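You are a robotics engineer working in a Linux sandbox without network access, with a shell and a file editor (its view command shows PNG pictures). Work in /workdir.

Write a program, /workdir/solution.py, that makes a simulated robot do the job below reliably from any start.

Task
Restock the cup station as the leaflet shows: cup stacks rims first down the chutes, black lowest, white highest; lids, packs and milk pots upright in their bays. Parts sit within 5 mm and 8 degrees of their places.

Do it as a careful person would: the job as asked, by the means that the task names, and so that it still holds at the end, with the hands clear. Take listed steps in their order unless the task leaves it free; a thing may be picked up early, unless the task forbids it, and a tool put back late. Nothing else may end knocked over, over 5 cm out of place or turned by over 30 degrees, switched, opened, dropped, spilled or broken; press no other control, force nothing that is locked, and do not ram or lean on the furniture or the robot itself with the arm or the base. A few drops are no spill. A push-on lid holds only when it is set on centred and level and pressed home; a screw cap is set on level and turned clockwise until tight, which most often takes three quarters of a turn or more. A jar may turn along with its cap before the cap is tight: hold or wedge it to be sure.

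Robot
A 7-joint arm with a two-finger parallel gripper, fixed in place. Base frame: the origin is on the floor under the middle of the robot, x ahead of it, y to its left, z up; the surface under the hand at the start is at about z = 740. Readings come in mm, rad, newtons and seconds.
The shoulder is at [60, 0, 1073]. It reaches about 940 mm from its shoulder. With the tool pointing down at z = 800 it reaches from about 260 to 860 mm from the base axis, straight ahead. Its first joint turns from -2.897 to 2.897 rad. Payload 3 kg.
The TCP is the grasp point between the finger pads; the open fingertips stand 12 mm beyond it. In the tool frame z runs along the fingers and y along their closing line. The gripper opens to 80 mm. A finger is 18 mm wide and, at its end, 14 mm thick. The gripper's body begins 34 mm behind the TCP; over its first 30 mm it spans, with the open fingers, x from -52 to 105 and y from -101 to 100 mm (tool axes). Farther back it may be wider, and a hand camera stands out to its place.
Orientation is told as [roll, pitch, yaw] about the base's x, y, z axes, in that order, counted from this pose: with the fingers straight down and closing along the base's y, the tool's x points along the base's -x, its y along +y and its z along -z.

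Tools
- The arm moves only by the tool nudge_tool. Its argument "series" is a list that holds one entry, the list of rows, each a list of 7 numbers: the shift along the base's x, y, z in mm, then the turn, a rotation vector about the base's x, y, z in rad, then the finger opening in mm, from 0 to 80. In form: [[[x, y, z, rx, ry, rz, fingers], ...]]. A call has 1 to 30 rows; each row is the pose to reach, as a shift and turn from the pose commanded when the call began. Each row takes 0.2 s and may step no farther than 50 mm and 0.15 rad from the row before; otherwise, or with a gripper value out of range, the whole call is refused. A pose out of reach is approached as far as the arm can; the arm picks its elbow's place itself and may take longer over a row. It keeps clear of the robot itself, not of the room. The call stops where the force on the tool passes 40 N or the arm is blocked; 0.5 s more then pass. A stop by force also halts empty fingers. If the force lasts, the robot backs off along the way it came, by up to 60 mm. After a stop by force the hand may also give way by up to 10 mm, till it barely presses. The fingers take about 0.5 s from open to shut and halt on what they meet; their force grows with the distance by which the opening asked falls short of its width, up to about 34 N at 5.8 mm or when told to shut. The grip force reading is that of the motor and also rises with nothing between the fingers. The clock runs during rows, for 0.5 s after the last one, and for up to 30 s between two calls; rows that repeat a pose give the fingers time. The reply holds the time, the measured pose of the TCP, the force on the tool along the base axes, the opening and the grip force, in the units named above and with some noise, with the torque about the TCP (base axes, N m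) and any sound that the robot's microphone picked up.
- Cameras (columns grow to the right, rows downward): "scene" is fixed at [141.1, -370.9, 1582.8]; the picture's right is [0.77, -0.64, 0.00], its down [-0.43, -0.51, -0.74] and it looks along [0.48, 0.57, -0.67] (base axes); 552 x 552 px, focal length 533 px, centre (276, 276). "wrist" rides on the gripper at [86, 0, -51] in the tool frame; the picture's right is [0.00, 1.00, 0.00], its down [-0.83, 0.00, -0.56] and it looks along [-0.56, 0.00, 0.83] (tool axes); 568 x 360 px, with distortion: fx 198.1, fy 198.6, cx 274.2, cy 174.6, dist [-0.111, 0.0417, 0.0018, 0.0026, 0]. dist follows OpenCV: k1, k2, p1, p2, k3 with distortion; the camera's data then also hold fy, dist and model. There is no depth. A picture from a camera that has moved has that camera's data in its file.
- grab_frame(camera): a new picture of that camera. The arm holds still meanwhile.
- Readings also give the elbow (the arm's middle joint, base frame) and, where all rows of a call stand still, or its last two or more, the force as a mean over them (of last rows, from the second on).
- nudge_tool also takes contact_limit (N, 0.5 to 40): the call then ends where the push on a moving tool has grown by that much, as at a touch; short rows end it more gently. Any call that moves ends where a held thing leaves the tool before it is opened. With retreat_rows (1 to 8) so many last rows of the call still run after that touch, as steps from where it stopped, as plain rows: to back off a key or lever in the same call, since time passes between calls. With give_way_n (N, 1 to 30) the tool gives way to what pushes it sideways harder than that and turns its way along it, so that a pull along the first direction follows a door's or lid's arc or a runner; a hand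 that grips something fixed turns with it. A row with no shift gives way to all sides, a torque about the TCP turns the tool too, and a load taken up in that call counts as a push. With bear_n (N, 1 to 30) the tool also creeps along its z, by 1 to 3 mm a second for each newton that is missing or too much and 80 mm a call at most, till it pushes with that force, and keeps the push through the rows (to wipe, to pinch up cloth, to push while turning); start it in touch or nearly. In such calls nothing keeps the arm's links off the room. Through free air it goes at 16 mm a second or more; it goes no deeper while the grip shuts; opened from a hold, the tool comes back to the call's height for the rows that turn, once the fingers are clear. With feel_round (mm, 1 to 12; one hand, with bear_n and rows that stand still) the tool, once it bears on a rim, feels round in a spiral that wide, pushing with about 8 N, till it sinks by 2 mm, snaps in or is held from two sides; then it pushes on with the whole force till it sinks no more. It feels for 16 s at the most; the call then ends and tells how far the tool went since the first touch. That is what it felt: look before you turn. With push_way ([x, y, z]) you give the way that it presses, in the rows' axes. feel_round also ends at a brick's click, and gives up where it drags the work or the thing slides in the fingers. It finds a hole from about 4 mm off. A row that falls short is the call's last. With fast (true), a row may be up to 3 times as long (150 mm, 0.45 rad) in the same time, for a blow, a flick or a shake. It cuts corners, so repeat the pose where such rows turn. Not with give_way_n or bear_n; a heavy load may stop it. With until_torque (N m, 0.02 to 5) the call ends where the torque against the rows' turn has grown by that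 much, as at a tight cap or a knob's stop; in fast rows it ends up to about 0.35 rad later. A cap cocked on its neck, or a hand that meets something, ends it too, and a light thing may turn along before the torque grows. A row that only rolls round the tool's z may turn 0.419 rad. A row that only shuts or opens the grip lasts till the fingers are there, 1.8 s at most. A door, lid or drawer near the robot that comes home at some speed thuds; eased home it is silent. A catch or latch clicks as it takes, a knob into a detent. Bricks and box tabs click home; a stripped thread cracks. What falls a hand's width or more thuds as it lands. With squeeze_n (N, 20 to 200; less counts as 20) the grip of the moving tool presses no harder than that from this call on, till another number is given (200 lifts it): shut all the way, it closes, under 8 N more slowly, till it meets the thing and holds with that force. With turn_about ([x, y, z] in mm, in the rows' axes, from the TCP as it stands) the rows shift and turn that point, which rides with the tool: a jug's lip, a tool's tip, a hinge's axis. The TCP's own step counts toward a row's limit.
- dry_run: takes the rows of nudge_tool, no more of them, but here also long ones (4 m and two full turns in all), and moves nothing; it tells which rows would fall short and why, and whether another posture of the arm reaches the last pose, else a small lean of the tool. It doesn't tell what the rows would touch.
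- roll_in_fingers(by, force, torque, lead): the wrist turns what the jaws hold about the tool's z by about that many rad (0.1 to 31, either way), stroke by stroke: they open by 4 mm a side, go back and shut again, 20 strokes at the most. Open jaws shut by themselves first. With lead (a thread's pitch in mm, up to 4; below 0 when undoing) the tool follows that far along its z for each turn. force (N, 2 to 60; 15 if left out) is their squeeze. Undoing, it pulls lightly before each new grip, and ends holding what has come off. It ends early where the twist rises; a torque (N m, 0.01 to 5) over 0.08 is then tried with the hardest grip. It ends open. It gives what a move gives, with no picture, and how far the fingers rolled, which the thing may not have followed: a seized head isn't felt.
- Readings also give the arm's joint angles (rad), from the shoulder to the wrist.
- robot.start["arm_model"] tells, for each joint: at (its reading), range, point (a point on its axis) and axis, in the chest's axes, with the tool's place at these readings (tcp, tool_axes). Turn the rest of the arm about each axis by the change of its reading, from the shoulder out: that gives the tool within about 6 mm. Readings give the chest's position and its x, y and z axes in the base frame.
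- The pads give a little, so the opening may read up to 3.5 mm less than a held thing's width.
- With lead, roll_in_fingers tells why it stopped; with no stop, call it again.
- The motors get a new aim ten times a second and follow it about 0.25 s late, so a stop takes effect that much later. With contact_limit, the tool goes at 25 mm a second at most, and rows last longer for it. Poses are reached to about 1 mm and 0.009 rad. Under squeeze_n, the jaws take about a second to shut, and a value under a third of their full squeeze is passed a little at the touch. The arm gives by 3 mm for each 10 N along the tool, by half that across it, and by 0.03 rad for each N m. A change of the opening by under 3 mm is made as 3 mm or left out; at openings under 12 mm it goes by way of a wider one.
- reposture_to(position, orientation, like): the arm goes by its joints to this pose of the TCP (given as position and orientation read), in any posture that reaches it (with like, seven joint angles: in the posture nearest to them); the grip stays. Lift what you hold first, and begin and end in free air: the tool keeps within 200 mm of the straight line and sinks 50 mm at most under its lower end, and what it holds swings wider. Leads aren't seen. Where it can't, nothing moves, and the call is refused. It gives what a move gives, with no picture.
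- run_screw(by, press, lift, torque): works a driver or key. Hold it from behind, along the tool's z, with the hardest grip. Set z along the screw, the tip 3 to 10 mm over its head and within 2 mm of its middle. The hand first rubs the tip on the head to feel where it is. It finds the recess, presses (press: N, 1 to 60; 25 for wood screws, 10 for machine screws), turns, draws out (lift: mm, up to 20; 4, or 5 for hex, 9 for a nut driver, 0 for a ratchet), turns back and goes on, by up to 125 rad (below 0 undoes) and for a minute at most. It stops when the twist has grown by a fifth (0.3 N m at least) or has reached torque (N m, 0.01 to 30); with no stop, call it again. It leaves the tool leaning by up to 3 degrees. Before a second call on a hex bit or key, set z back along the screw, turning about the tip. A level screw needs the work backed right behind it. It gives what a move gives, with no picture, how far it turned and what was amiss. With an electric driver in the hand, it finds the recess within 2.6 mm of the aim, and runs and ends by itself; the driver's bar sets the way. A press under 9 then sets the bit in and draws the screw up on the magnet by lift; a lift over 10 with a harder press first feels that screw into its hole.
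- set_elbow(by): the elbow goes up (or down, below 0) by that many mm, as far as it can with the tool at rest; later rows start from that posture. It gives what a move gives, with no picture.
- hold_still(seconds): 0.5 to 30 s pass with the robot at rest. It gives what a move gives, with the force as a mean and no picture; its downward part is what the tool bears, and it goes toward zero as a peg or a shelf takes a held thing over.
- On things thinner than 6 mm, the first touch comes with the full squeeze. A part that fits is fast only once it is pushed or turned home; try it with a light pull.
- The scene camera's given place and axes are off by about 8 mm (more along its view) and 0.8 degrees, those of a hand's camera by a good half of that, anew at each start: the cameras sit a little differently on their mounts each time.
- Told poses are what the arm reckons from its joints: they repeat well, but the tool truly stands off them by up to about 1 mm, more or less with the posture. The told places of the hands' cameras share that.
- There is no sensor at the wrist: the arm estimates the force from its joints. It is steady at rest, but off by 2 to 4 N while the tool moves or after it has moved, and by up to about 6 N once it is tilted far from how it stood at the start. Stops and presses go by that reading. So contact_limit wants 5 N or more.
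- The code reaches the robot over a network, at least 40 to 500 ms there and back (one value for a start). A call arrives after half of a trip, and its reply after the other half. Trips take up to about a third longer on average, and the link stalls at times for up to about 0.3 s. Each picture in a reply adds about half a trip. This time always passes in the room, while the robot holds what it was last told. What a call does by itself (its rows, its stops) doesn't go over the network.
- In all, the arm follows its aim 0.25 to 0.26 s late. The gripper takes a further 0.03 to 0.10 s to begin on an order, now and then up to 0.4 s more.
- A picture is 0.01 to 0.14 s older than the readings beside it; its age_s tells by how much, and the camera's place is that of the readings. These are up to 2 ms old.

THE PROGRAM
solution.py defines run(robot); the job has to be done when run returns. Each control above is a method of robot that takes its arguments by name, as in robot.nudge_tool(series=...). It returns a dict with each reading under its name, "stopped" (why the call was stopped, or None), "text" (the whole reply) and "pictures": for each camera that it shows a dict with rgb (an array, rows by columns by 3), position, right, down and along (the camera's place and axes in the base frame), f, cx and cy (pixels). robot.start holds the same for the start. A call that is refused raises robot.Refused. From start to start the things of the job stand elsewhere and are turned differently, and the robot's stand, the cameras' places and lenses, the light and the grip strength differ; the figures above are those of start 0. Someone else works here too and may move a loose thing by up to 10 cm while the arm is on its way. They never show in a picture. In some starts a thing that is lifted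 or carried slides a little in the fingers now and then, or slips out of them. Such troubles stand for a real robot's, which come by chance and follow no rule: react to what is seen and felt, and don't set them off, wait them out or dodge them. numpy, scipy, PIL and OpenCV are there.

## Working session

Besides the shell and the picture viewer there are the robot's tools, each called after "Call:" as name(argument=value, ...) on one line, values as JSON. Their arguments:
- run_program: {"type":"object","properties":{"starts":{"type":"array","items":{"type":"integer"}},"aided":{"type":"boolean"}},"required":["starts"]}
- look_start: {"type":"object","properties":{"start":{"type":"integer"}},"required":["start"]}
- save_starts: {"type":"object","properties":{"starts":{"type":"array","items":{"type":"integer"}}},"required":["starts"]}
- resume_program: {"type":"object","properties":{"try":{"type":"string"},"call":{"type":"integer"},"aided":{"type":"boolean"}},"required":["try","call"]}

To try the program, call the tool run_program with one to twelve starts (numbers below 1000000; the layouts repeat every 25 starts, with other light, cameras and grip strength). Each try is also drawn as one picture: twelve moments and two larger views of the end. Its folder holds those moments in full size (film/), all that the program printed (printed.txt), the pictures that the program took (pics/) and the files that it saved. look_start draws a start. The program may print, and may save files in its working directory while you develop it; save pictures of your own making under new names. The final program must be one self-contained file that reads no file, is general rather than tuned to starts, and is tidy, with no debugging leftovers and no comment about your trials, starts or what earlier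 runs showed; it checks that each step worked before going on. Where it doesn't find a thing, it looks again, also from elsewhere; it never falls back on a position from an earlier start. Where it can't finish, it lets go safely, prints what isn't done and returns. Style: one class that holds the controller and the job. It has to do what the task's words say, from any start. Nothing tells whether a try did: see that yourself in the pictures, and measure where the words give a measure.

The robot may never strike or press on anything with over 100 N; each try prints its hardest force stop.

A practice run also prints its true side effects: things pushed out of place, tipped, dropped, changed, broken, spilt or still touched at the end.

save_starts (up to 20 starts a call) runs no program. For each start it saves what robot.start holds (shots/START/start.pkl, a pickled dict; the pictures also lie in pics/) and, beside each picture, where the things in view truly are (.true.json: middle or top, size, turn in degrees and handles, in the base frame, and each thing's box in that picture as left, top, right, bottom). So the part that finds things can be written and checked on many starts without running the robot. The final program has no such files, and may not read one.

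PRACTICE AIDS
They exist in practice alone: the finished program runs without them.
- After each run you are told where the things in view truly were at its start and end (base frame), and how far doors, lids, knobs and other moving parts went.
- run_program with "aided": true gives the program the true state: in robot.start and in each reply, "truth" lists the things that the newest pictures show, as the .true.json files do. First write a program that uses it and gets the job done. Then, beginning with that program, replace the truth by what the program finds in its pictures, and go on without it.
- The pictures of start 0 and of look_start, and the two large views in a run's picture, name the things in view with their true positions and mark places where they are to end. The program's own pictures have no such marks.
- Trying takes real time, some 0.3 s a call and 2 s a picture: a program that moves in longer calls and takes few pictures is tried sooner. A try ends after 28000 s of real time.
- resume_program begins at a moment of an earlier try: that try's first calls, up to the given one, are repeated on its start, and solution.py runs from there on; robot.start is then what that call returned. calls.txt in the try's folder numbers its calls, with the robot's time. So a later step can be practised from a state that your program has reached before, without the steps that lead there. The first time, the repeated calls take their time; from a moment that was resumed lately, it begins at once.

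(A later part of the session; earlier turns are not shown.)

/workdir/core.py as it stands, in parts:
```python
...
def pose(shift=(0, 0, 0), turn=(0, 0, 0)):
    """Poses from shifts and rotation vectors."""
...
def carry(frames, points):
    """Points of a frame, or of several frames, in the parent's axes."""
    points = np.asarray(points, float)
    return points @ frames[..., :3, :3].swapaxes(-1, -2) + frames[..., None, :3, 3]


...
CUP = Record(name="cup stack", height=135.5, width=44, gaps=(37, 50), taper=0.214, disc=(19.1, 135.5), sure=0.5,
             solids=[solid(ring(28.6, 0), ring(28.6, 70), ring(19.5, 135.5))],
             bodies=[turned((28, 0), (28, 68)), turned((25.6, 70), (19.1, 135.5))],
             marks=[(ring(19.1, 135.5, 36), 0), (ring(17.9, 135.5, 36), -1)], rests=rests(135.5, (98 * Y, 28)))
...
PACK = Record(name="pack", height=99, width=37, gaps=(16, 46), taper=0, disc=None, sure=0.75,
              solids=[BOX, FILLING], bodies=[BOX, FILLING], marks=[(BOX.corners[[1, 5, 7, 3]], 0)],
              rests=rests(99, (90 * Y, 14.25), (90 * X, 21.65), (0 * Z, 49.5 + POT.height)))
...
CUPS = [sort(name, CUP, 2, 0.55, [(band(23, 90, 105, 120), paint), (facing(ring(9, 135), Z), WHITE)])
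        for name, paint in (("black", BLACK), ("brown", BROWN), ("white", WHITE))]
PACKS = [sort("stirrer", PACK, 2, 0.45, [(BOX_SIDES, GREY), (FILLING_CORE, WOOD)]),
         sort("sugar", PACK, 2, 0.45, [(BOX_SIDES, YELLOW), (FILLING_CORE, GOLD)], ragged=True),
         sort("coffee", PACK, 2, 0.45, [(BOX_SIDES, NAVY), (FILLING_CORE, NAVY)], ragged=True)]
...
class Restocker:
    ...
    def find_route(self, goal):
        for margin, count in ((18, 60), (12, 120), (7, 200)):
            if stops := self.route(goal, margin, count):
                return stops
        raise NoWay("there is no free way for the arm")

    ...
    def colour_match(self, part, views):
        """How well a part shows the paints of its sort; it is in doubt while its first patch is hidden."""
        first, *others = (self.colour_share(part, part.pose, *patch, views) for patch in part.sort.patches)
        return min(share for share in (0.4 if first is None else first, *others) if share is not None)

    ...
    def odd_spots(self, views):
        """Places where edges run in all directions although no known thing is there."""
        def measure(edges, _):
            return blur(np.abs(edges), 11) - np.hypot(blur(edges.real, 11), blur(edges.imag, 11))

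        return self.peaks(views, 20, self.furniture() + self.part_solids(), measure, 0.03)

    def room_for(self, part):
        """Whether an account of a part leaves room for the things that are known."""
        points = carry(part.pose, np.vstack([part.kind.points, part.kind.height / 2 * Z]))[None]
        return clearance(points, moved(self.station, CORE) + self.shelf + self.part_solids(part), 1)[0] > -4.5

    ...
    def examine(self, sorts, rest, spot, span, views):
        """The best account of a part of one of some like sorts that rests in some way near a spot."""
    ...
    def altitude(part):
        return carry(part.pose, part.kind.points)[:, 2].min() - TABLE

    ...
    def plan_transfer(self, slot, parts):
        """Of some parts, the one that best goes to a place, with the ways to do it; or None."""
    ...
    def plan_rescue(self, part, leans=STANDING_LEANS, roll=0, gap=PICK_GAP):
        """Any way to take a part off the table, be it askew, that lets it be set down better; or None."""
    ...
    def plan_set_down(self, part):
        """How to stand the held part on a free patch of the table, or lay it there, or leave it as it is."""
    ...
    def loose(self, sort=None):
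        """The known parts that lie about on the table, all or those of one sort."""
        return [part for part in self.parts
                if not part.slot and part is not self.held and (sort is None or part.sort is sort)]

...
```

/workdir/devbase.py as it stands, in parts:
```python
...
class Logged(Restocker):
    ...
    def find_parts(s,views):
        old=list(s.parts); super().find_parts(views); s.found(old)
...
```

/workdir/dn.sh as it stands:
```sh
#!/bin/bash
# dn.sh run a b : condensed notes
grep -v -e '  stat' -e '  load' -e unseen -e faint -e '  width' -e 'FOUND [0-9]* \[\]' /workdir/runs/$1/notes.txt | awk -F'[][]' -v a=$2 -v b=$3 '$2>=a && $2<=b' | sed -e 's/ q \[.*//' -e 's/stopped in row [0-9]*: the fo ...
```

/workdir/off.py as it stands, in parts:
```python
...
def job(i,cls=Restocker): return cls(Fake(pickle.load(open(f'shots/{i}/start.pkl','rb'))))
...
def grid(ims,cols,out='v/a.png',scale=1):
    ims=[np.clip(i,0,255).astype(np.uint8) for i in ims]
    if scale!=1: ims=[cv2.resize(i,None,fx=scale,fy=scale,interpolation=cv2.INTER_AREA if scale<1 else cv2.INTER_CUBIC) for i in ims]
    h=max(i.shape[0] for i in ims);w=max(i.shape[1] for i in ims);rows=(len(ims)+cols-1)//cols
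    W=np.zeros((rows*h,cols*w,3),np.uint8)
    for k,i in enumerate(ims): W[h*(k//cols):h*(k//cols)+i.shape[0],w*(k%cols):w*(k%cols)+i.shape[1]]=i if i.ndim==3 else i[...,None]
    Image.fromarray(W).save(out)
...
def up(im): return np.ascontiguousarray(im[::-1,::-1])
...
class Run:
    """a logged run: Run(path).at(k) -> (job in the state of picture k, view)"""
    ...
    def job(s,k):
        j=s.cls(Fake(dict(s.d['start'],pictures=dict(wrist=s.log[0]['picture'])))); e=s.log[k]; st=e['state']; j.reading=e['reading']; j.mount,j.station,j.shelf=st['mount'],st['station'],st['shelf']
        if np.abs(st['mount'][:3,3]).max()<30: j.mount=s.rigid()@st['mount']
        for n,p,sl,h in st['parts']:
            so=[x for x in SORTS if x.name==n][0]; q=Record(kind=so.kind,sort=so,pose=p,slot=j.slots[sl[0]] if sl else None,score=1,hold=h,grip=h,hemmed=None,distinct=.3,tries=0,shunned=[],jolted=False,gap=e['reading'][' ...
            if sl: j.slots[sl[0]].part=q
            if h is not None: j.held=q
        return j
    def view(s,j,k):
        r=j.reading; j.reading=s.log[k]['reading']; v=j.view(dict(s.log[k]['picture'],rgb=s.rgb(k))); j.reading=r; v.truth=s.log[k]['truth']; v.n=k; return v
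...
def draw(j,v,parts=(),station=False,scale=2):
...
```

View /workdir/runs/023_start119/film.png

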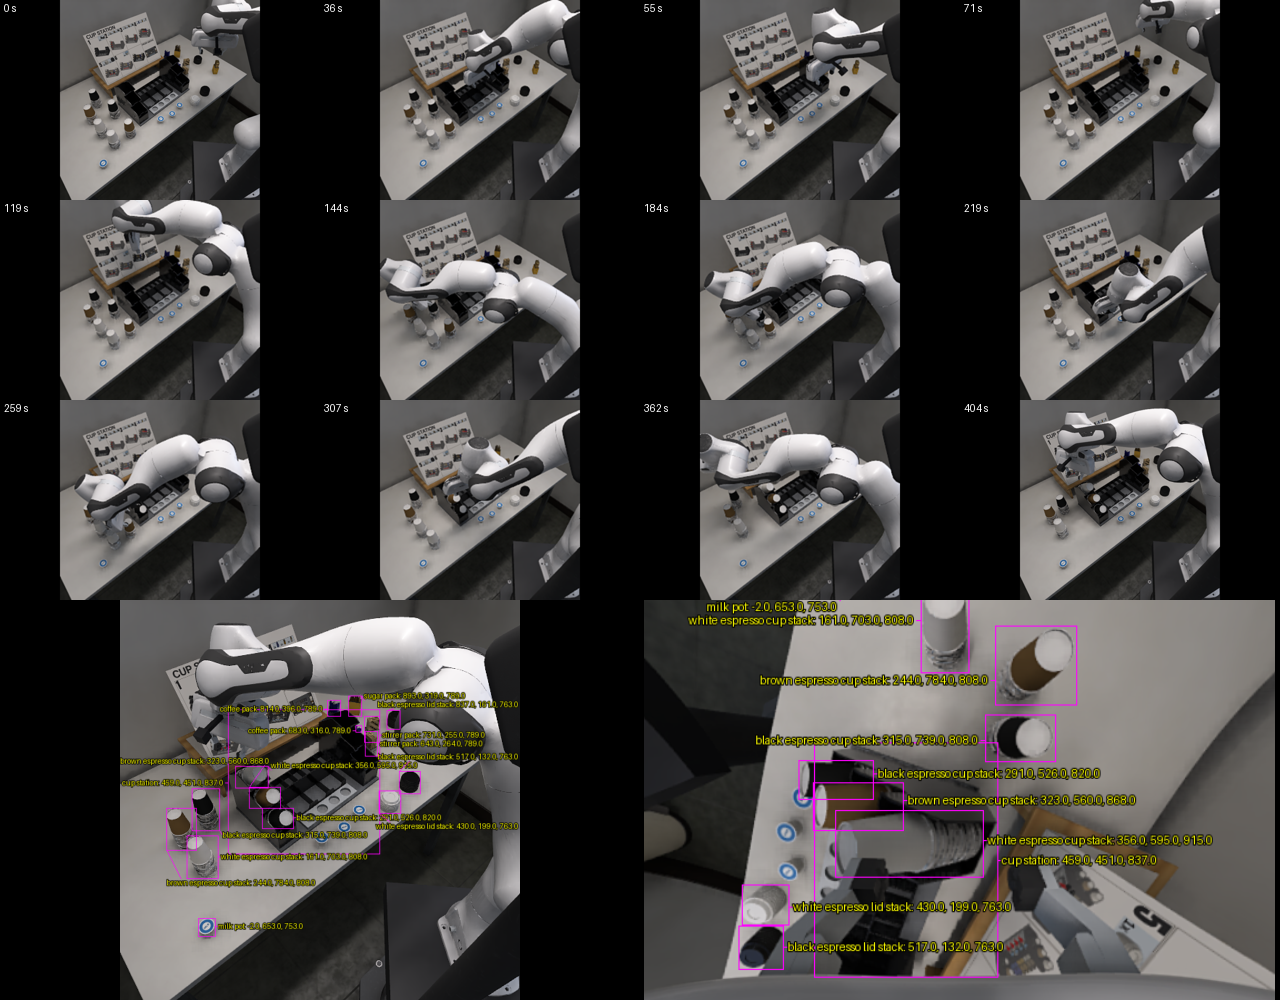

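```bash
cat /sys/fs/cgroup/memory.events /sys/fs/cgroup/memory.max /sys/fs/cgroup/memory.peak 2>&1; dmesg 2>&1 | tail -5; free -m; nproc
```

```text
cat: /sys/fs/cgroup/memory.events: No such file or directory
cat: /sys/fs/cgroup/memory.max: No such file or directory
cat: /sys/fs/cgroup/memory.peak: No such file or directory
bash: line 303: dmesg: command not found
               total        used        free      shared  buff/cache   available
Mem:            3984         386        3417          13         423        3598
Swap:              0           0           0
2
```

```bash
cd /workdir; for r in 112 113 114 120; do echo == $r; tail -45 runs/023_start$r/notes.txt > /tmp/n.txt; a=$(head -1 /tmp/n.txt | sed 's/\[\([0-9]*\)\].*/\1/'); ./dn.sh 023_start$r $a 999; done
```

```text
== 112
[35] HUNT ['brown cup']
[58] TAKE brown cup [-350. 88. 0.] room 12.0 level 110.0 slr [ 0. 30. 0.]
[62] PUT [1] room 12.0
[65] TAKE white cup [-401. -127. 0.] room 12.0 level 110.0 slr [ 0. 15. 0.]
[69] PUT [2] room 12.0
[72] TAKE black cup [-337. 237. 0.] room 12.0 level 110.0 slr [ 0. 45. 0.]
[76] PUT [3] room 12.0
[79] ! a brown cup is not to be found
[79] ERR Traceback (most recent call last):
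== 113
[67] ! the brown cup is not in the fingers
[70] FOUND 19 [('brown cup', [-81, -143, 37], 0.66, -0.1)]
[70] RESCUE brown cup [ -81. -143. 37.] room 12.0 level 25.0 slr [ 0. -75. 0.]
[72] ! the brown cup is not in the fingers
[75] FOUND 19 [('brown cup', [-77, -139, 37], 0.66, -0.1)]
[75] RESCUE brown cup [ -77. -139. 37.] room 12.0 level 25.0 slr [ 0. 90. 0.]
[77] ! the brown cup is not in the fingers
[80] FOUND 19 [('brown cup', [-76, -139, 37], 0.69, -0.1)]
[80] RESCUE brown cup [ -76. -139. 37.] room 8.92 level 61.0 slr [180. 75. 180.]
[82] ! the brown cup is not in the fingers
[85] FOUND 19 [('brown cup', [-76, -139, 37], 0.65, -0.1)]
[85] RESCUE brown cup [ -76. -139. 37.] room 11.8 level 25.0 slr [ 0. -75. 0.]
[87] ! the brown cup is not in the fingers
[90] FOUND 19 [('brown cup', [-75, -139, 37], 0.65, -0.1)]
[90] RESCUE brown cup [ -75. -139. 37.] room 11.8 level 25.0 slr [ 0. 75. 0.]
[92] ! the brown cup is not in the fingers
[95] FOUND 19 [('brown cup', [-75, -139, 37], 0.66, -0.1)]
[95] RESCUE brown cup [ -75. -139. 37.] room 12.0 level 25.0 slr [ 0. -75. 0.]
[97] ! the brown cup is not in the fingers
[100] FOUND 19 [('brown cup', [-72, -138, 37], 0.63, -0.1)]
[100] RESCUE brown cup [ -72. -138. 37.] room 11.8 level 25.0 slr [ 0. 75. 0.]
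[102] ! the brown cup is not in the fingers
[105] FOUND 19 [('brown cup', [-72, -138, 37], 0.65, -0.1)]
[105] RESCUE brown cup [ -72. -138. 37.] room 8.74 level 61.0 slr [ 0. 90. 0.]
[107] ! the brown cup is not in the fingers
[107] ERR Traceback (most recent call last):
== 114
[119] HUNT ['stirrer pack']
[126] FOUND 19 [('stirrer pack', [65, -89, 52], 0.72, -0.1)]
[126] RESCUE stirrer pack [ 65. -89. 52.] room 5.98 level 15.0 slr [-30. -75. 180.]
[130] SET DOWN
[130] STOP the force on the tool passed its limit at 40 N (the readings are from [-1.5, 0.4, 2.3] [484. 74. 97.]
[130] ! the arm was stopped: the force on the tool passed its limit at 40 N (the readings are from after the stop); the 
[130] SET DOWN
[131] STOP stopped in row 2: the force on the tool passed its limit at 46 N (the [-1.7, 1.8, 5] [484. 74. 95.]
[131] ! the stirrer pack met something on its way down
[131] SET DOWN
[132] STOP touch [-0.4, 0.8, 4.2] [-342. -16. 91.]
[132] ! the stirrer pack met something on its way down
[132] SET DOWN
[132] ! there is no room to set the stirrer pack down
[132] SET DOWN
[132] ! there is no room to set the stirrer pack down
[132] SET DOWN
[132] ! there is no room to set the stirrer pack down
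[132] SET DOWN
[132] ! there is no room to set the stirrer pack down
[132] SET DOWN
[132] ! there is no room to set the stirrer pack down
[132] SET DOWN
[132] ! there is no room to set the stirrer pack down
[132] SET DOWN
[132] ! there is no room to set the stirrer pack down
[132] ERR Traceback (most recent call last):
== 120
[78] PUT [5] room 12.0
[81] TAKE stirrer pack [419. 134. 0.] room 11.69 level 74.0 slr [ 0. -10. 0.]
[85] PUT [6] room 12.0
[85] DROP 6 stirrer pack [ 99. -171. 92.]
[85] ! dropped
[88] FOUND 18 [('milk pot', [177, -173, 14], 0.75, 0.2)]
[94] HUNT ['stirrer pack']
[117] TAKE stirrer pack [272. 95. 0.] room 7.45 level 74.0 slr [ 0. -20. 0.]
[121] PUT [6] room 12.0
[124] ! a stirrer pack is not to be found
[124] ERR Traceback (most recent call last):
```

```bash
cd /workdir; for r in 116 117 123; do echo == $r; a=$(grep DROP runs/023_start$r/notes.txt | tail -1 | sed 's/\[\([0-9]*\)\].*/\1/'); ./dn.sh 023_start$r $a 999 | head -70; done; ./dn.sh 023_start114 100 130; cat r3.py
```

```text
== 116
[111] PUT [8] room 12.0
[111] DROP 8 coffee pack [306. -22. 132.]
[111] ! dropped
[114] FOUND 19 [('coffee pack', [316, 29, 15], 0.63, 0.0)]
[114] TAKE coffee pack [ 125. -148. 0.] room 12.0 level 74.0 slr [ 0. -10. 0.]
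[118] PUT [8] room 12.0
[121] RESCUE coffee pack [316. 29. 15.] room 5.14 level 45.0 slr [ -0. 50. 180.]
[125] SET DOWN
[127] STOP touch [-0.7, -0.1, 2.6] [350. 46. 22.]
[127] at [388. 35. 16.]
[130] FOUND 19 [('coffee pack', [389, 35, 14], 1.05, 0.0)]
[130] RESCUE coffee pack [389. 35. 14.] room 8.06 level 45.0 slr [ -0. 75. 180.]
[134] SET DOWN
[136] STOP touch [0.4, -1.4, 1.9] [345. 46. 22.]
[136] at [388. 35. 14.]
[139] FOUND 19 [('coffee pack', [386, 34, 14], 1.05, 0.0)]
[139] RESCUE coffee pack [386. 34. 14.] room 8.06 level 45.0 slr [ -0. 75. 180.]
[143] SET DOWN
[145] STOP touch [-0.3, -0.6, 2.1] [345. 46. 22.]
[145] at [388. 35. 14.]
[148] FOUND 19 [('coffee pack', [387, 34, 14], 1.04, 0.0)]
[148] RESCUE coffee pack [387. 34. 14.] room 8.06 level 45.0 slr [ -0. 75. 180.]
[152] SET DOWN
[154] STOP touch [0.5, -0.5, 1.1] [345. 46. 22.]
[154] at [388. 35. 14.]
[157] FOUND 19 [('coffee pack', [387, 34, 14], 1.05, 0.0)]
[157] RESCUE coffee pack [387. 34. 14.] room 8.06 level 45.0 slr [ -0. 75. 180.]
[161] SET DOWN
[163] STOP touch [0.1, -0.5, 1.2] [345. 46. 23.]
[163] at [388. 34. 14.]
[166] FOUND 19 [('coffee pack', [387, 34, 14], 1.05, 0.0)]
[166] RESCUE coffee pack [387. 34. 14.] room 8.06 level 45.0 slr [ -0. 75. 180.]
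[170] SET DOWN
[172] STOP touch [-0.9, 0, 2.6] [346. 45. 23.]
[172] at [388. 34. 14.]
[175] FOUND 19 [('coffee pack', [387, 33, 14], 1.05, 0.0)]
[175] RESCUE coffee pack [387. 33. 14.] room 8.06 level 45.0 slr [ -0. 75. 180.]
[179] SET DOWN
[181] STOP touch [-0.9, 0, 1.8] [345. 45. 22.]
[181] at [388. 34. 14.]
[184] FOUND 19 [('coffee pack', [387, 33, 14], 1.05, 0.0)]
[184] RESCUE coffee pack [387. 33. 14.] room 8.06 level 45.0 slr [ -0. 75. 180.]
[188] SET DOWN
[190] STOP touch [-0.6, -0.8, 1.8] [345. 45. 22.]
[190] at [388. 35. 14.]
[193] FOUND 19 [('coffee pack', [387, 34, 14], 1.06, 0.0)]
[193] RESCUE coffee pack [387. 34. 14.] room 8.06 level 45.0 slr [ -0. 75. 180.]
[197] SET DOWN
[199] STOP touch [-0.2, -0.3, 3.6] [345. 46. 22.]
[199] at [387. 35. 13.]
[202] FOUND 19 [('coffee pack', [386, 34, 14], 1.05, 0.0)]
[202] RESCUE coffee pack [386. 34. 14.] room 8.06 level 45.0 slr [ -0. 75. 180.]
[206] SET DOWN
[208] at [388. 34. 14.]
[211] FOUND 19 [('coffee pack', [387, 34, 14], 1.03, 0.0)]
[211] RESCUE coffee pack [387. 34. 14.] room 8.06 level 45.0 slr [ -0. 75. 180.]
[215] SET DOWN
[217] STOP touch [-0.7, -0.2, 2.4] [346. 46. 22.]
[217] at [388. 35. 14.]
[220] FOUND 19 [('coffee pack', [387, 34, 14], 1.05, 0.0)]
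[220] RESCUE coffee pack [387. 34. 14.] room 8.06 level 45.0 slr [ -0. 75. 180.]
[224] SET DOWN
[226] at [387. 35. 13.]
[229] FOUND 19 [('coffee pack', [386, 35, 14], 1.04, 0.0)]
[229] RESCUE coffee pack [386. 35. 14.] room 8.06 level 45.0 slr [ -0. 75. 180.]
[233] SET DOWN
[235] STOP touch [0.9, -0.7, 1] [346. 46. 22.]
[235] at [388. 34. 14.]
[238] FOUND 19 [('coffee pack', [387, 34, 14], 1.04, 0.0)]
[238] RESCUE coffee pack [387. 34. 14.] room 8.06 level 45.0 slr [ -0. 75. 180.]
== 117
[150] PUT [11] room 10.0
[150] DROP 11 sugar pack [ 44. -41. 200.]
[150] ! dropped
[159] HUNT ['sugar pack']
[182] ! a sugar pack is not to be found
[182] ERR Traceback (most recent call last):
== 123
[100] PUT [9] room 10.92
[100] DROP 9 coffee pack [ 42. 64. 149.]
[100] ! dropped
[109] HUNT ['coffee pack']
[116] FOUND 19 [('coffee pack', [-10, -13, 70], 0.91, -0.5)]
[116] RESCUE coffee pack [-10. -13. 70.] room 3.66 level 15.0 slr [-70. 42. 168.]
[118] STOP touch [-4.6, 2.1, 4.3] [-19. -18. 104.]
[118] ! the fingers met something on the way to the coffee pack
[127] HUNT ['coffee pack']
[134] FOUND 19 [('coffee pack', [-11, -12, 68], 0.92, -0.5)]
[134] RESCUE coffee pack [-11. -12. 68.] room 3.24 level 15.0 slr [110. 42. 168.]
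[136] STOP touch [-4, 0.9, 3] [-20. -17. 106.]
[136] ! the fingers met something on the way to the coffee pack
[145] HUNT ['coffee pack']
[152] FOUND 19 [('coffee pack', [-11, -12, 68], 0.91, -0.5)]
[152] RESCUE coffee pack [-11. -12. 68.] room 2.84 level 15.0 slr [ -80. -50. -158.]
[154] STOP touch [-4.1, 0.1, 4.6] [-19. -16. 97.]
[154] ! the fingers met something on the way to the coffee pack
[163] HUNT ['coffee pack']
[170] FOUND 19 [('coffee pack', [-11, -12, 68], 0.92, -0.5)]
[170] RESCUE coffee pack [-11. -12. 68.] room 2.09 level 15.0 slr [ 110. -50. -168.]
[170] REFUSED [ 2.1 1.2 -1.6 2.5 2.1 0.9 -3. ] [ 2.3 1.3 -1.6 2.7 2.2 0.9 -3.1]
[172] STOP touch [-3.5, -1.7, 3.8] [-17. -18. 100.]
[172] ! the fingers met something on the way to the coffee pack
[181] HUNT ['coffee pack']
[188] FOUND 19 [('coffee pack', [-11, -13, 69], 0.92, -0.5)]
[188] RESCUE coffee pack [-11. -13. 69.] room 5.58 level 15.0 slr [-100. -15. -158.]
[190] STOP stopped in row 7: the arm was blocked (hand on something outside); the [-5.1, 3.9, -0.6] [-19. -21. 102.]
[190] ! the fingers met something on the way to the coffee pack
[199] HUNT ['coffee pack']
[206] FOUND 19 [('coffee pack', [-11, -12, 68], 0.92, -0.5)]
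[206] RESCUE coffee pack [-11. -12. 68.] room 2.26 level 15.0 slr [100. 30. 158.]
[208] STOP touch [-4.4, 3.4, 1.4] [-20. -16. 99.]
[208] ! the fingers met something on the way to the coffee pack
[217] HUNT ['coffee pack']
[224] FOUND 19 [('coffee pack', [-11, -12, 68], 0.88, -0.5)]
[224] RESCUE coffee pack [-11. -12. 68.] room 5.7 level 15.0 slr [ 80. -15. -158.]
[226] STOP touch [-7.6, -0.5, 0.7] [-18. -15. 91.]
[226] ! the fingers met something on the way to the coffee pack
[235] HUNT ['coffee pack']
[242] FOUND 19 [('coffee pack', [-11, -13, 69], 0.91, -0.5)]
[242] RESCUE coffee pack [-11. -13. 69.] room 4.85 level 15.0 slr [-80. 50. 158.]
[244] STOP touch [-4.5, -2.7, 6.4] [-20. -17. 98.]
[244] ! the fingers met something on the way to the coffee pack
[253] HUNT ['coffee pack']
[260] FOUND 19 [('coffee pack', [-12, -13, 68], 0.92, -0.5)]
[260] RESCUE coffee pack [-12. -13. 68.] room 2.06 level 15.0 slr [100. 30. 158.]
[262] STOP touch [-3.3, -0.7, 2] [-20. -17. 96.]
[262] ! the fingers met something on the way to the coffee pack
[271] HUNT ['coffee pack']
[278] FOUND 19 [('coffee pack', [-11, -13, 69], 0.91, -0.5)]
[278] RESCUE coffee pack [-11. -13. 69.] room 2.98 level 15.0 slr [ 90. 62. 145.]
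[280] STOP touch [-3.1, -0.2, 4.1] [-21. -18. 97.]
[280] ! the fingers met something on the way to the coffee pack
[289] HUNT ['coffee pack']
[296] FOUND 19 [('coffee pack', [-11, -14, 69], 0.98, -0.5)]
[296] RESCUE coffee pack [-11. -14. 69.] room 2.95 level 15.0 slr [ -80. -15. -158.]
[298] STOP touch [-5.2, 0.5, -0.2] [-19. -14. 93.]
[298] ! the fingers met something on the way to the coffee pack
[307] HUNT ['coffee pack']
[314] FOUND 19 [('coffee pack', [-11, -13, 68], 0.95, -0.5)]
[314] RESCUE coffee pack [-11. -13. 68.] room 2.83 level 15.0 slr [ 90. 62. 145.]
[316] STOP touch [-4.5, -1.3, 4.9] [-22. -18. 99.]
[316] ! the fingers met something on the way to the coffee pack
[316] ERR Traceback (most recent call last):
[101] HUNT ['stirrer pack']
[108] FOUND 19 [('stirrer pack', [54, -91, 50], 0.97, -0.1)]
[108] RESCUE stirrer pack [ 54. -91. 50.] room 4.14 level 15.0 slr [ 110. 42. -180.]
[110] STOP touch [-3, -0.5, -0.1] [ 54. -82. 66.]
[110] ! the fingers met something on the way to the stirrer pack
[119] HUNT ['stirrer pack']
[126] FOUND 19 [('stirrer pack', [65, -89, 52], 0.72, -0.1)]
[126] RESCUE stirrer pack [ 65. -89. 52.] room 5.98 level 15.0 slr [-30. -75. 180.]
[130] SET DOWN
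[130] STOP the force on the tool passed its limit at 40 N (the readings are from [-1.5, 0.4, 2.3] [484. 74. 97.]
[130] ! the arm was stopped: the force on the tool passed its limit at 40 N (the readings are from after the stop); the 
[130] SET DOWN
from off import *
ims=[]
for a in sys.argv[2:]:
    n,ks=a.split(':'); r=Run(n)
    for k in ks.split(','): ims.append(up(r.rgb(int(k))))
grid(ims,int(sys.argv[1]),scale=0.8 if int(sys.argv[1])>2 else 1)
```

```bash
cd /workdir; python r3.py 3 023_start114:126,127,128,129,130,131 023_start116:120,122,130 023_start117:151,153,156 023_start123:110,112,117; grep -A12 '^\[126\]' runs/023_start114/notes.txt | cut -c1-220 | head -24
```

```text
[126] FOUND 19 [('stirrer pack', [65.0, -89.0, 52.0], 0.72, -0.1)]
[126] RESCUE stirrer pack [ 65. -89.  52.] room 5.98 level 15.0 skew/lean/roll [-30. -75. 180.] q [ 0.6 -0.1  0.   2.7 -0.7  0.6  1. ]
[128]   width 36.2
[130]   load 0.08 [ 0.  -0.1 -0.   0.  -0.1  0. ] 28.2
[130] SET DOWN
[130]   STOP the force on the tool passed its limit at 40 N (the readings are from  [-1.5, 0.4, 2.3] [484.  74.  97.]
[130] SETBACK the arm was stopped: the force on the tool passed its limit at 40 N (the readings are from after the stop); the commanded pose is now the measured one
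[130] SET DOWN
[131]   load 0.03 [ 0.  -0.1 -0.   0.  -0.1  0. ] 28.2
[131]   STOP stopped in row 2: the force on the tool passed its limit at 46 N (the  [-1.7, 1.8, 5.0] [484.  74.  95.]
[131] SETBACK the stirrer pack met something on its way down
[131] SET DOWN
[132]   load 0.04 [-0.   0.   0.  -0.   0.1 -0. ] 29.8
[132]   STOP stopped in row 4: the force on the tool changed by as much as was aske [-0.4, 0.8, 4.2] [-342.  -16.   91.]
```

View /workdir/v/a.png

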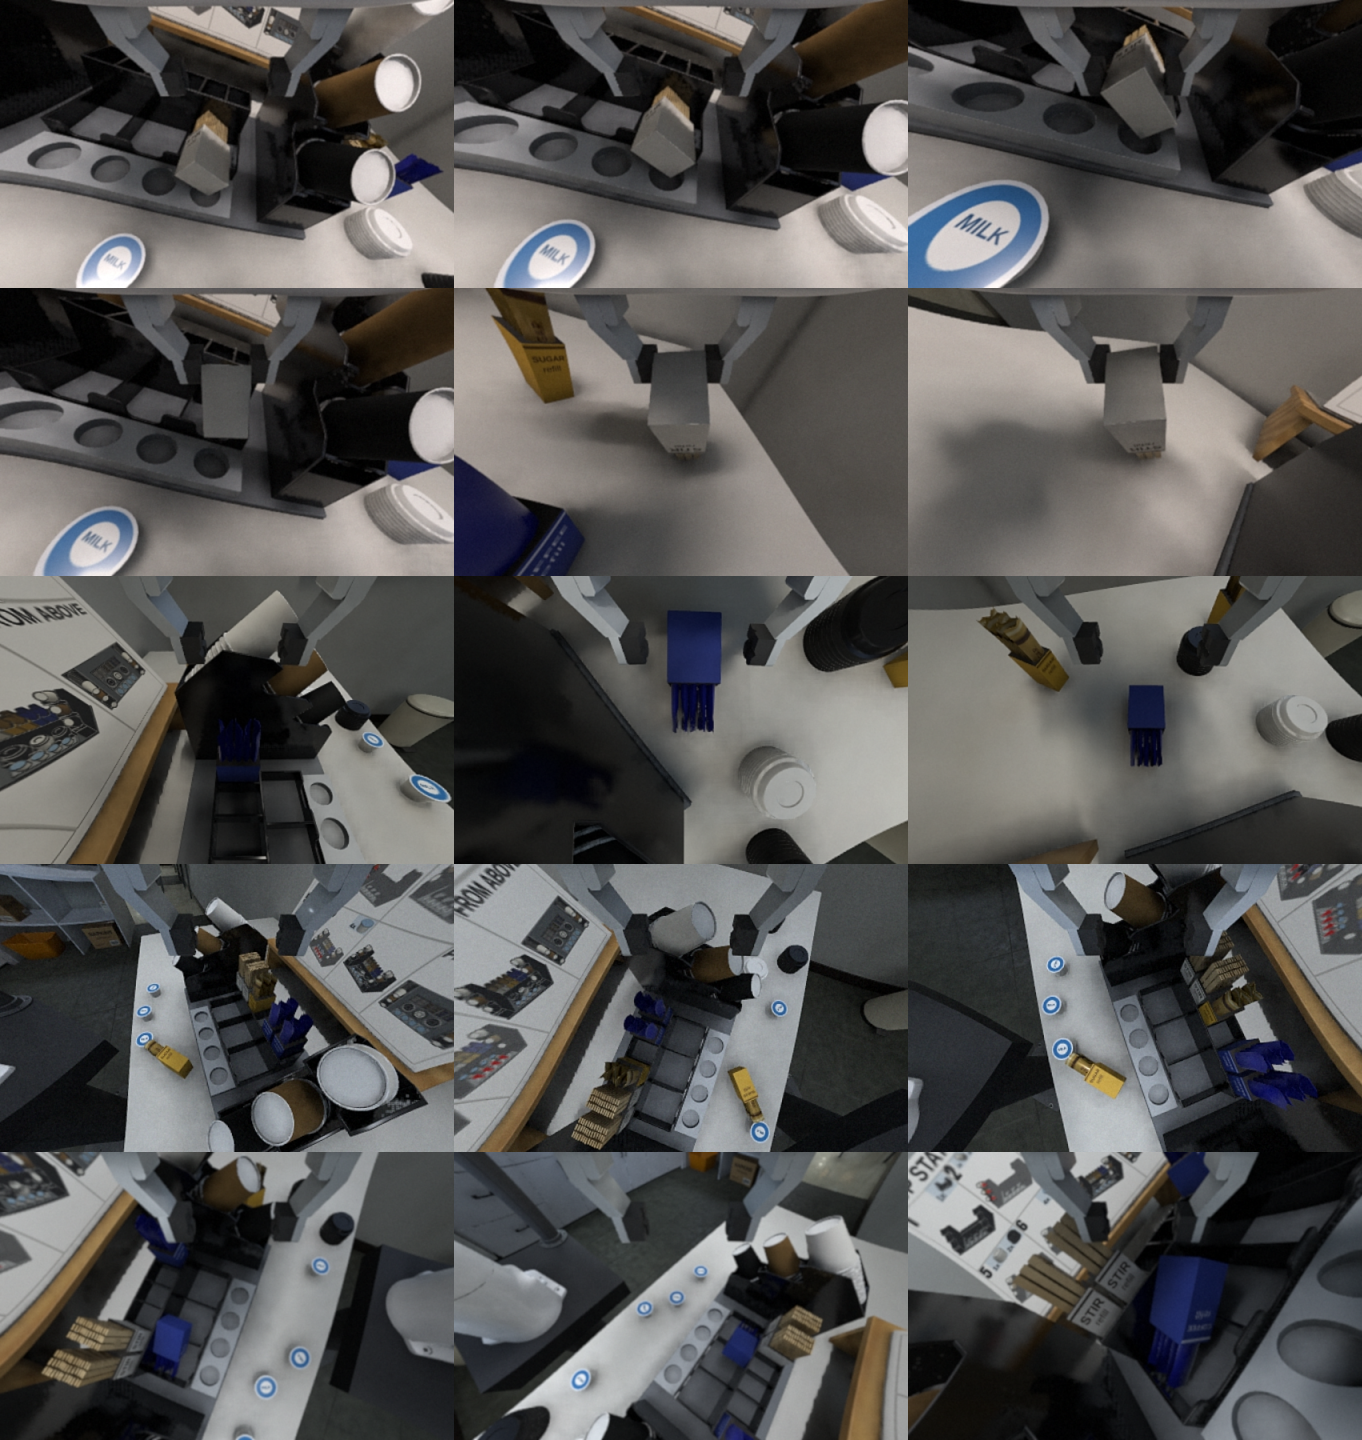

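```bash
cd /workdir; cat > y1.py <<'E'
from off import *
r=Run('023_start117'); j=r.job(150)
for k in range(150,182): print(k,r.log[k]['tag'][:60],end=' | ')
print()
vs=[r.view(j,k) for k in (150,151,152)]
j.reading=r.log[152]['reading']
at=lambda p: carry(inv(j.station),[p])[0].round()
print('true',at([346,247,762]))
print([at(s) for s in j.odd_spots(vs)])
vs2=[r.view(j,k) for k in range(150,182)]
print([at(s) for s in j.odd_spots(vs2)])
for V in (vs,vs2):
  for rest in PACK.rests:
    a=j.examine([PACKS[1]],rest,np.array([346,247,740.]),39,V); print(at(a.pose[:3,3]),a.score,j.room_for(a),j.colour_match(a,V), a.pose[:3,2])
r=Run('023_start123'); j,v=r.at(116); p=[p for p in j.loose() if j.altitude(p)>5][0]
print(inv(j.station)@p.pose)
grid([up(draw(j,r.view(j,k),[p],scale=2)) for k in (109,110,116,117,134,135)],2,scale=0.7)
E
python y1.py
```

```text
150 look_from look_at search advance | 151 look_from look_at search advance | 152 look_from look_at search advance | 153 confirm search advance advance | 154 look_from look_at <genexpr> confirm | 155 look_from look_at <genexpr> confirm | 156 look_from look_at <genexpr> confirm | 157 look_from look_at <genexpr> confirm | 158 look_from look_at <genexpr> confirm | 159 look_from compare find_on_station find_on_station | 160 look_from compare find_on_station find_on_station | 161 look_from compare find_on_station find_on_station | 162 look_from compare find_on_station find_on_station | 163 look_from compare find_on_station find_on_station | 164 look_from compare find_on_station find_on_station | 165 look_from compare find_on_station find_on_station | 166 look_from look_at scan_table advance | 167 look_from look_at scan_table advance | 168 look_from look_at scan_table advance | 169 look_from look_at scan_table advance | 170 look_from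 look_at scan_table advance | 171 look_from look_at scan_table advance | 172 look_from look_at scan_table advance | 173 look_from look_at scan_table advance | 174 look_from look_at scan_table advance | 175 look_from look_at scan_table advance | 176 look_from look_at scan_table advance | 177 look_from look_at scan_table advance | 178 look_from look_at scan_table advance | 179 look_from look_at scan_table advance | 180 look_from look_at scan_table advance | 181 look_from look_at scan_table advance | 
true [   6. -173.   22.]
[array([  42., -136.,    0.]), array([ 216., -128.,    0.]), array([  34., -270.,    0.]), array([ 174., -170.,    0.]), array([ 304., -188.,    0.]), array([   4., -330.,    0.]), array([ -98., -204.,    0.]), array([ 322., -270.,    0.]), array([-184., -172.,    0.]), array([ -72., -316.,    0.]), array([ 146., -330.,    0.]), array([ 14., 132.,   0.]), array([-110.,  148.,    0.]), array([-166., -312.,    0.]), array([158., 182.,   0.]), array([ 596., -244.,    0.]), array([296.,   4.,   0.]), array([-594., -234.,    0.]), array([ 414., -208.,    0.]), array([-610., -162.,    0.]), array([404., 156.,   0.]), array([-338.,   14.,    0.]), array([438.,   6.,   0.]), array([570.,   4.,   0.]), array([586., 366.,   0.]), array([516.,  36.,   0.]), array([-588.,  394.,    0.])]
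[array([  42., -134.,    0.]), array([-234.,  132.,    0.]), array([ 216., -122.,    0.]), array([238., 394.,   0.]), array([-184., -194.,    0.]), array([ -96., -204.,    0.]), array([ 256., -308.,    0.]), array([ -90., -330.,    0.]), array([226., 122.,   0.]), array([630., 410.,   0.]), array([ 174., -180.,    0.]), array([   8., -276.,    0.]), array([-250.,  398.,    0.]), array([-284., -320.,    0.]), array([ -60., -278.,    0.]), array([ 382., -142.,    0.]), array([ 312., -136.,    0.]), array([214., 166.,   0.]), array([ 600., -250.,    0.]), array([ 294., -184.,    0.]), array([ 520., -282.,    0.]), array([-170., -330.,    0.]), array([274., -78.,   0.]), array([310., -90.,   0.]), array([-640.,  408.,    0.]), array([406., -96.,   0.]), array([ 260., -180.,    0.]), array([292.,  76.,   0.]), array([-280.,  -54.,    0.]), array([292.,  -8.,   0.]), array([-254., -202.,    0.]), array([ 154., -290.,    0.]), array([-292.,   66.,    0.]), array([ 388., -240.,    0.]), array([-344.,  140.,    0.]), array([-640., -238.,    0.]), array([288., 212.,   0.]), array([-390., -182.,    0.]), array([-354.,  -24.,    0.]), array([-346., -130.,    0.]), array([-420., -330.,    0.]), array([ 588., -116.,    0.]), array([592.,  72.,   0.]), array([386.,   8.,   0.]), array([ 502., -170.,    0.]), array([406., 110.,   0.]), array([ 512., -104.,    0.]), array([-438.,  -74.,    0.]), array([-618., -130.,    0.]), array([-622., -100.,    0.]), array([-610.,  -16.,    0.]), array([-344.,  268.,    0.]), array([506.,  48.,   0.]), array([-550.,   54.,    0.]), array([-592.,   72.,    0.]), array([-568., -274.,    0.]), array([-558., -330.,    0.]), array([ 24., 124.,   0.]), array([-10., 136.,   0.]), array([ 38., 206.,   0.]), array([584., 236.,   0.]), array([-446.,  224.,    0.]),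 array([-604.,  164.,    0.]), array([476., 230.,   0.]), array([372., 370.,   0.]), array([-422.,  296.,    0.]), array([340., 372.,   0.]), array([416., 368.,   0.]), array([-30., 208.,   0.]), array([520., 238.,   0.]), array([-140.,  208.,    0.]), array([-522.,  296.,    0.]), array([-512.,  372.,    0.])]
[  27. -155.    0.] 0.14902467723622753 True 0.027777777777777776 [0. 0. 1.]
[  38. -135.   14.] 0.23040165937340182 True 0.23529411764705882 [-1.    0.05  0.  ]
[  43. -141.   22.] 0.5007398384325671 True 0.30303030303030304 [-1.    0.06  0.  ]
[  26. -160.   26.] 0.11975408624651185 True 0.05555555555555555 [0. 0. 1.]
[  27. -155.    0.] 0.10618974431518546 True 0.007326007326007326 [0. 0. 1.]
[  48. -145.   14.] 0.2343883048141271 True 0.40601503759398494 [-1.    0.06  0.  ]
[  43. -141.   22.] 0.7043459783640448 True 0.5567765567765568 [-1.    0.06  0.  ]
[  14. -158.   26.] 0.09077726441861511 True 0.06614785992217899 [0. 0. 1.]
[[  0.52  -0.    -0.86 -10.04]
 [  0.02  -1.     0.01 -12.8 ]
 [ -0.86  -0.02  -0.52  69.55]
 [  0.     0.     0.     1.  ]]
```

View /workdir/v/a.png

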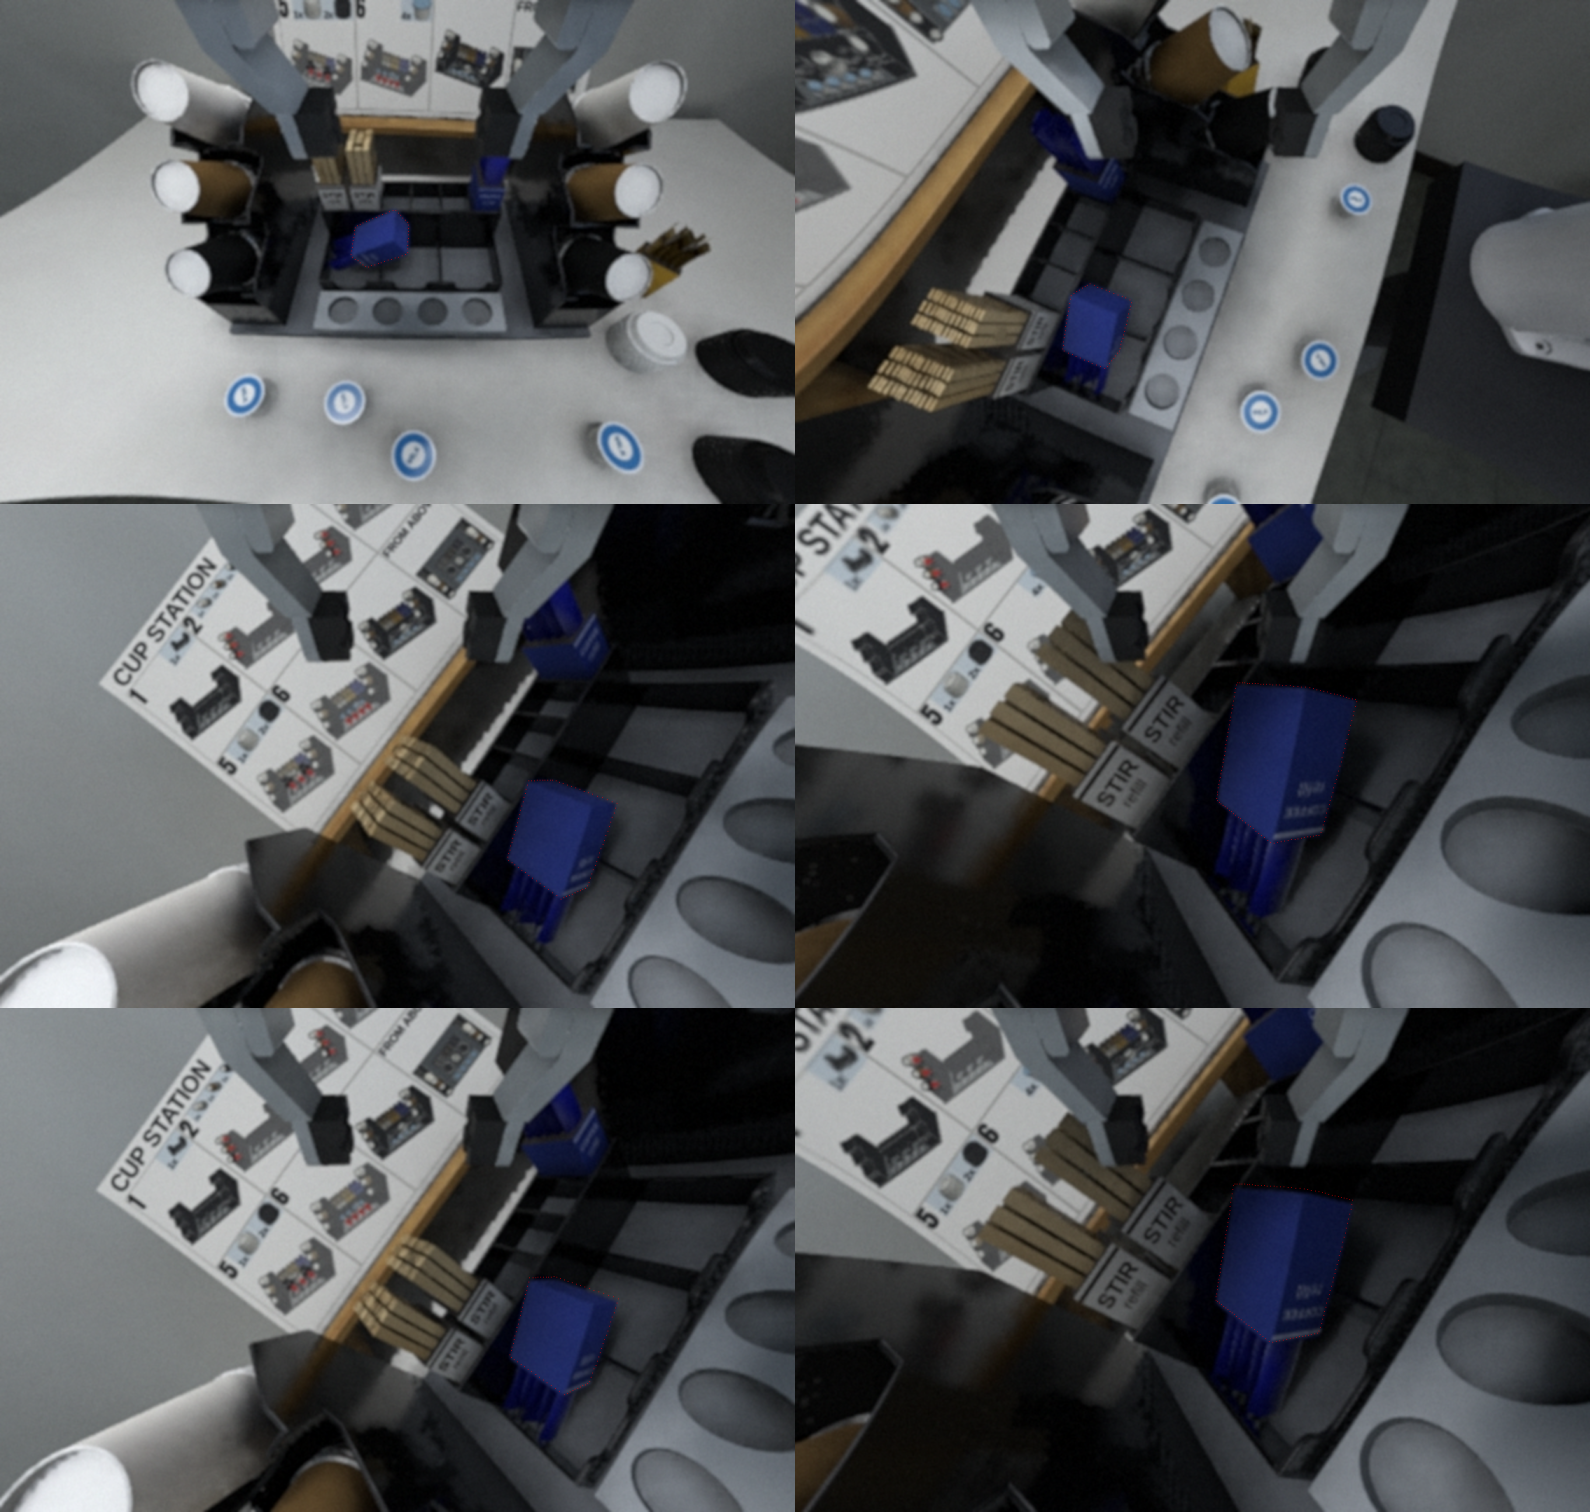

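```bash
cd /workdir; cat p10.py | head -50; cat x6.py; for r in runs/02[0-3]_* runs/01[6-9]_*; do [ -f $r/notes.txt ] && echo -n "$(basename $r | sed 's/_start/:/')=$(grep -c slipped $r/notes.txt) "; done; echo; cat > y2.py <<'E'
from off import *
import resource
m=lambda t: print(t,resource.getrusage(0).ru_maxrss//1024)
m('import')
r=Run('023_start117'); j=r.job(20); m('run')
vs=[r.view(j,k) for k in range(15)]; m('views')
j.parts=[]; j.find_parts(vs); m('find'); print(len(j.parts))
j.parts=[p for p in j.parts if p.kind is not CUP or p.sort is CUPS[0]][:-1]
j.parts=[p for p in j.parts if p.kind is not CUP]; j.find_parts(vs[:3]); m('find2')
j=r.job(20); j.home=j.station; j.held=None; p=j.plan_transfer(j.slots[1],j.loose(j.slots[1].sort)); m('plan')
j.held=p.pick.part; j.held.hold=p.pick.hold; j.reading=dict(j.reading); j.reading['joint angles']=p.pick.low_joints; j.find_route(p.release.low_joints); m('route')
j.held=None; j.plan_rescue(p.pick.part); m('rescue'); j.held=p.pick.part; j.plan_set_down(j.held) if setattr(j.held,'shunned',[]) is None else 0; m('setdown')
E
python y2.py
```

```text
from p2 import *
import os,warnings; warnings.simplefilter("ignore")
from p9 import setq
# offline dry run of the job's decisions
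class Dry(Restocker):
    def say(s,t): s.out.append(t)
    def name(s,p): return p.sort.name[:2]+p.kind.name[0].upper()+str(carry(inv(s.home),[p.pose[:3,3]])[0,:2].round().astype(int).tolist()).replace(' ','')
    def travel(s,q):
        t=time.time(); r=s.find_route(q); os.environ.get('ROUTE') and s.held and s.held.kind.name in os.environ['ROUTE'] and s.say('>'.join('%d,%d,%d'%tuple(F[:3,3]/10)+(f'/{np.arccos(min(F[2,2],1))/DEG:.0f}' if F[2,2]<.99 else '') for F in inv(s.station)@s.forward(np.vstack([s.joints(),r]))[0]@s.held.hold)+f' {time.time()-t:.0f}s'); setq(s,q,s.reading['grip_width'])
        if time.time()-t>8: s.say(f'(route {time.time()-t:.0f}s)')
    def withdraw(s): pass
    def forget(s,p): pass
    def grip(s,o): s.reading=dict(s.reading,grip_width=o)
    def take(s,plan):
        p=plan.part; s.grip(plan.opening); s.travel(plan.joints); ax=plan.hold[:3,2]; p.hold=p.grip=p.caught=PADS@pose(turn=np.cross(ax,unit(ax*(1,0,1))))@inv(PADS)@plan.hold; p.hemmed=None; p.tries=0; p.shunned=[]; p.gap=plan.opening-PICK_GAP-1; s.grip(p.gap); s.held=p; setq(s,plan.low_joints,p.gap)
        if not s.errand:
            g=inv(plan.hold)@DOWN if 0 else inv(plan.hold)@PADS@inv(DOWN); a=Rotation.from_matrix(g[:3,:3]).as_euler('ZYX',degrees=True)
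            s.say(f'RESCUE {s.name(p)} r{plan.room:.0f} lv{g[2,3]:.0f} sk{a[0]:.0f} le{a[1]:.0f} ro{a[2]:.0f}')
        elif plan.room<5: s.say(f'pick{s.name(p)} r{plan.room:.0f}')
    def put(s,slot,plan):
        s.travel(plan.low_joints); setq(s,plan.joints,40); p=s.held; s.held=None; p.slot=slot; slot.part=p; p.pose=s.station@slot.seat; s.grip(plan.opening)
        n=[k for k,x in enumerate(s.slots) if x is slot][0]
        s.say(f'{n}'+(f'(r{plan.room:.0f})' if plan.room<4 else ''))
    def set_down(s):
        p=s.held; plan=s.plan_set_down(p)
        if not plan: raise Setback('no set down')
        s.travel(plan.low_joints); setq(s,plan.joints,p.gap+16); s.held=None; p.pose=plan.frame; p.hemmed=None; s.say(f'->{s.name(p)} r{plan.room:.0f}')
    def slide_station(s,goal):
        q,ok=s.postures((s.station@pose(150*Z)@DIVIDER)[None]); q2,ok2=s.postures(np.array([s.station@DIVIDER,goal@DIVIDER])); s.grip(16); s.travel(q[0])
        s.say(f'SLIDE {err(s.home,goal)[:2]} {ok.all() and ok2.all()} {s.strain(q2).max():.1f}'); s.shift_station(goal); setq(s,s.postures((s.station@pose(150*Z)@DIVIDER)[None])[0][0],16)
    def report(s,t):
        s.say(f'!!{t}'); s.n+=1
        if s.n>3: raise RuntimeError
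if __name__=='__main__':
  for i in map(int,sys.argv[1:]):
    j=load(i); j.__class__=Dry; j.out=[]; j.n=0; j.robot.Refused=KeyError; t=time.time()
    try:
        for st in j.slots: j.fill(st)
    except RuntimeError: pass
    print(i,f'{time.time()-t:.0f}s',' '.join(j.out),flush=True)
from off import *
import re
class J(Restocker):
    def take(s,plan): s.plan=plan
# planner on every part that was found resting on the station
for name in sys.argv[1:]:
    r=Run(name,J); seen=[]
    for line in open(f'runs/{name}/notes.txt'):
        m=re.match(r'\[(\d+)\] FOUND \d+ \[\(',line)
        if not m: continue
        k=int(m.group(1))
        if k>=len(r.log): continue
        j=r.job(k); j.home=r.log[k]['state']['home']; j.held=None
        for p in j.loose():
            if j.altitude(p)>5 and all(apart(p.pose,o)>25 for o in seen):
                seen.append(p.pose); t=time.time(); jj=copy(j); jj.parts=[q for q in j.parts if q is p or j.altitude(q)<=5 or q.slot]; jj.plan=None; jj.clear_station(); pl=jj.plan; txt='NONE'
                if pl:
                    g=inv(pl.hold)@PADS@inv(DOWN); a=Rotation.from_matrix(g[:3,:3]).as_euler('ZYX',degrees=True); p.hold=pl.hold; p.gap=p.kind.width; jj.held=p
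                    jj.reading=dict(jj.reading,**{'joint angles':pl.joints}); sd=jj.plan_set_down(p)
                    txt=f'room {pl.room:.1f} level {g[2,3]:.0f} axis {np.arccos(g[2,2])/DEG:.0f} set down {sd and round(sd.frame[2,2],1)}'
                print(name,k,p.sort.name,carry(inv(j.station),[p.pose[:3,3]])[0].round(),p.pose[2,2].round(1),txt,f'{time.time()-t:.0f}s')
020:52=2 020:54=0 020:56=1 020:59=0 020:61=4 021:100=2 021:101=0 021:102=0 021:103=2 021:104=1 021:105=0 021:106=0 021:107=1 021:108=0 021:109=2 021:110=0 021:111=1 023:112=0 023:113=0 023:114=1 023:115=0 023:116=0 023:117=0 023:118=1 023:120=2 023:121=0 023:122=1 023:123=0 016:29=4 016:31=0 016:32=0 016:34=0 017:28=0 017:31=0 018:25=2 018:35=0 018:37=0 018:39=2 018:41=0 018:42=0 019:43=0 019:44=0 019:45=3 019:46=1 019:49=0 019:51=0 019:55=0 019:58=0 
import 99
run 103
views 270
find 361
19
find2 362
plan 362
route 423
rescue 432
setdown 432
```

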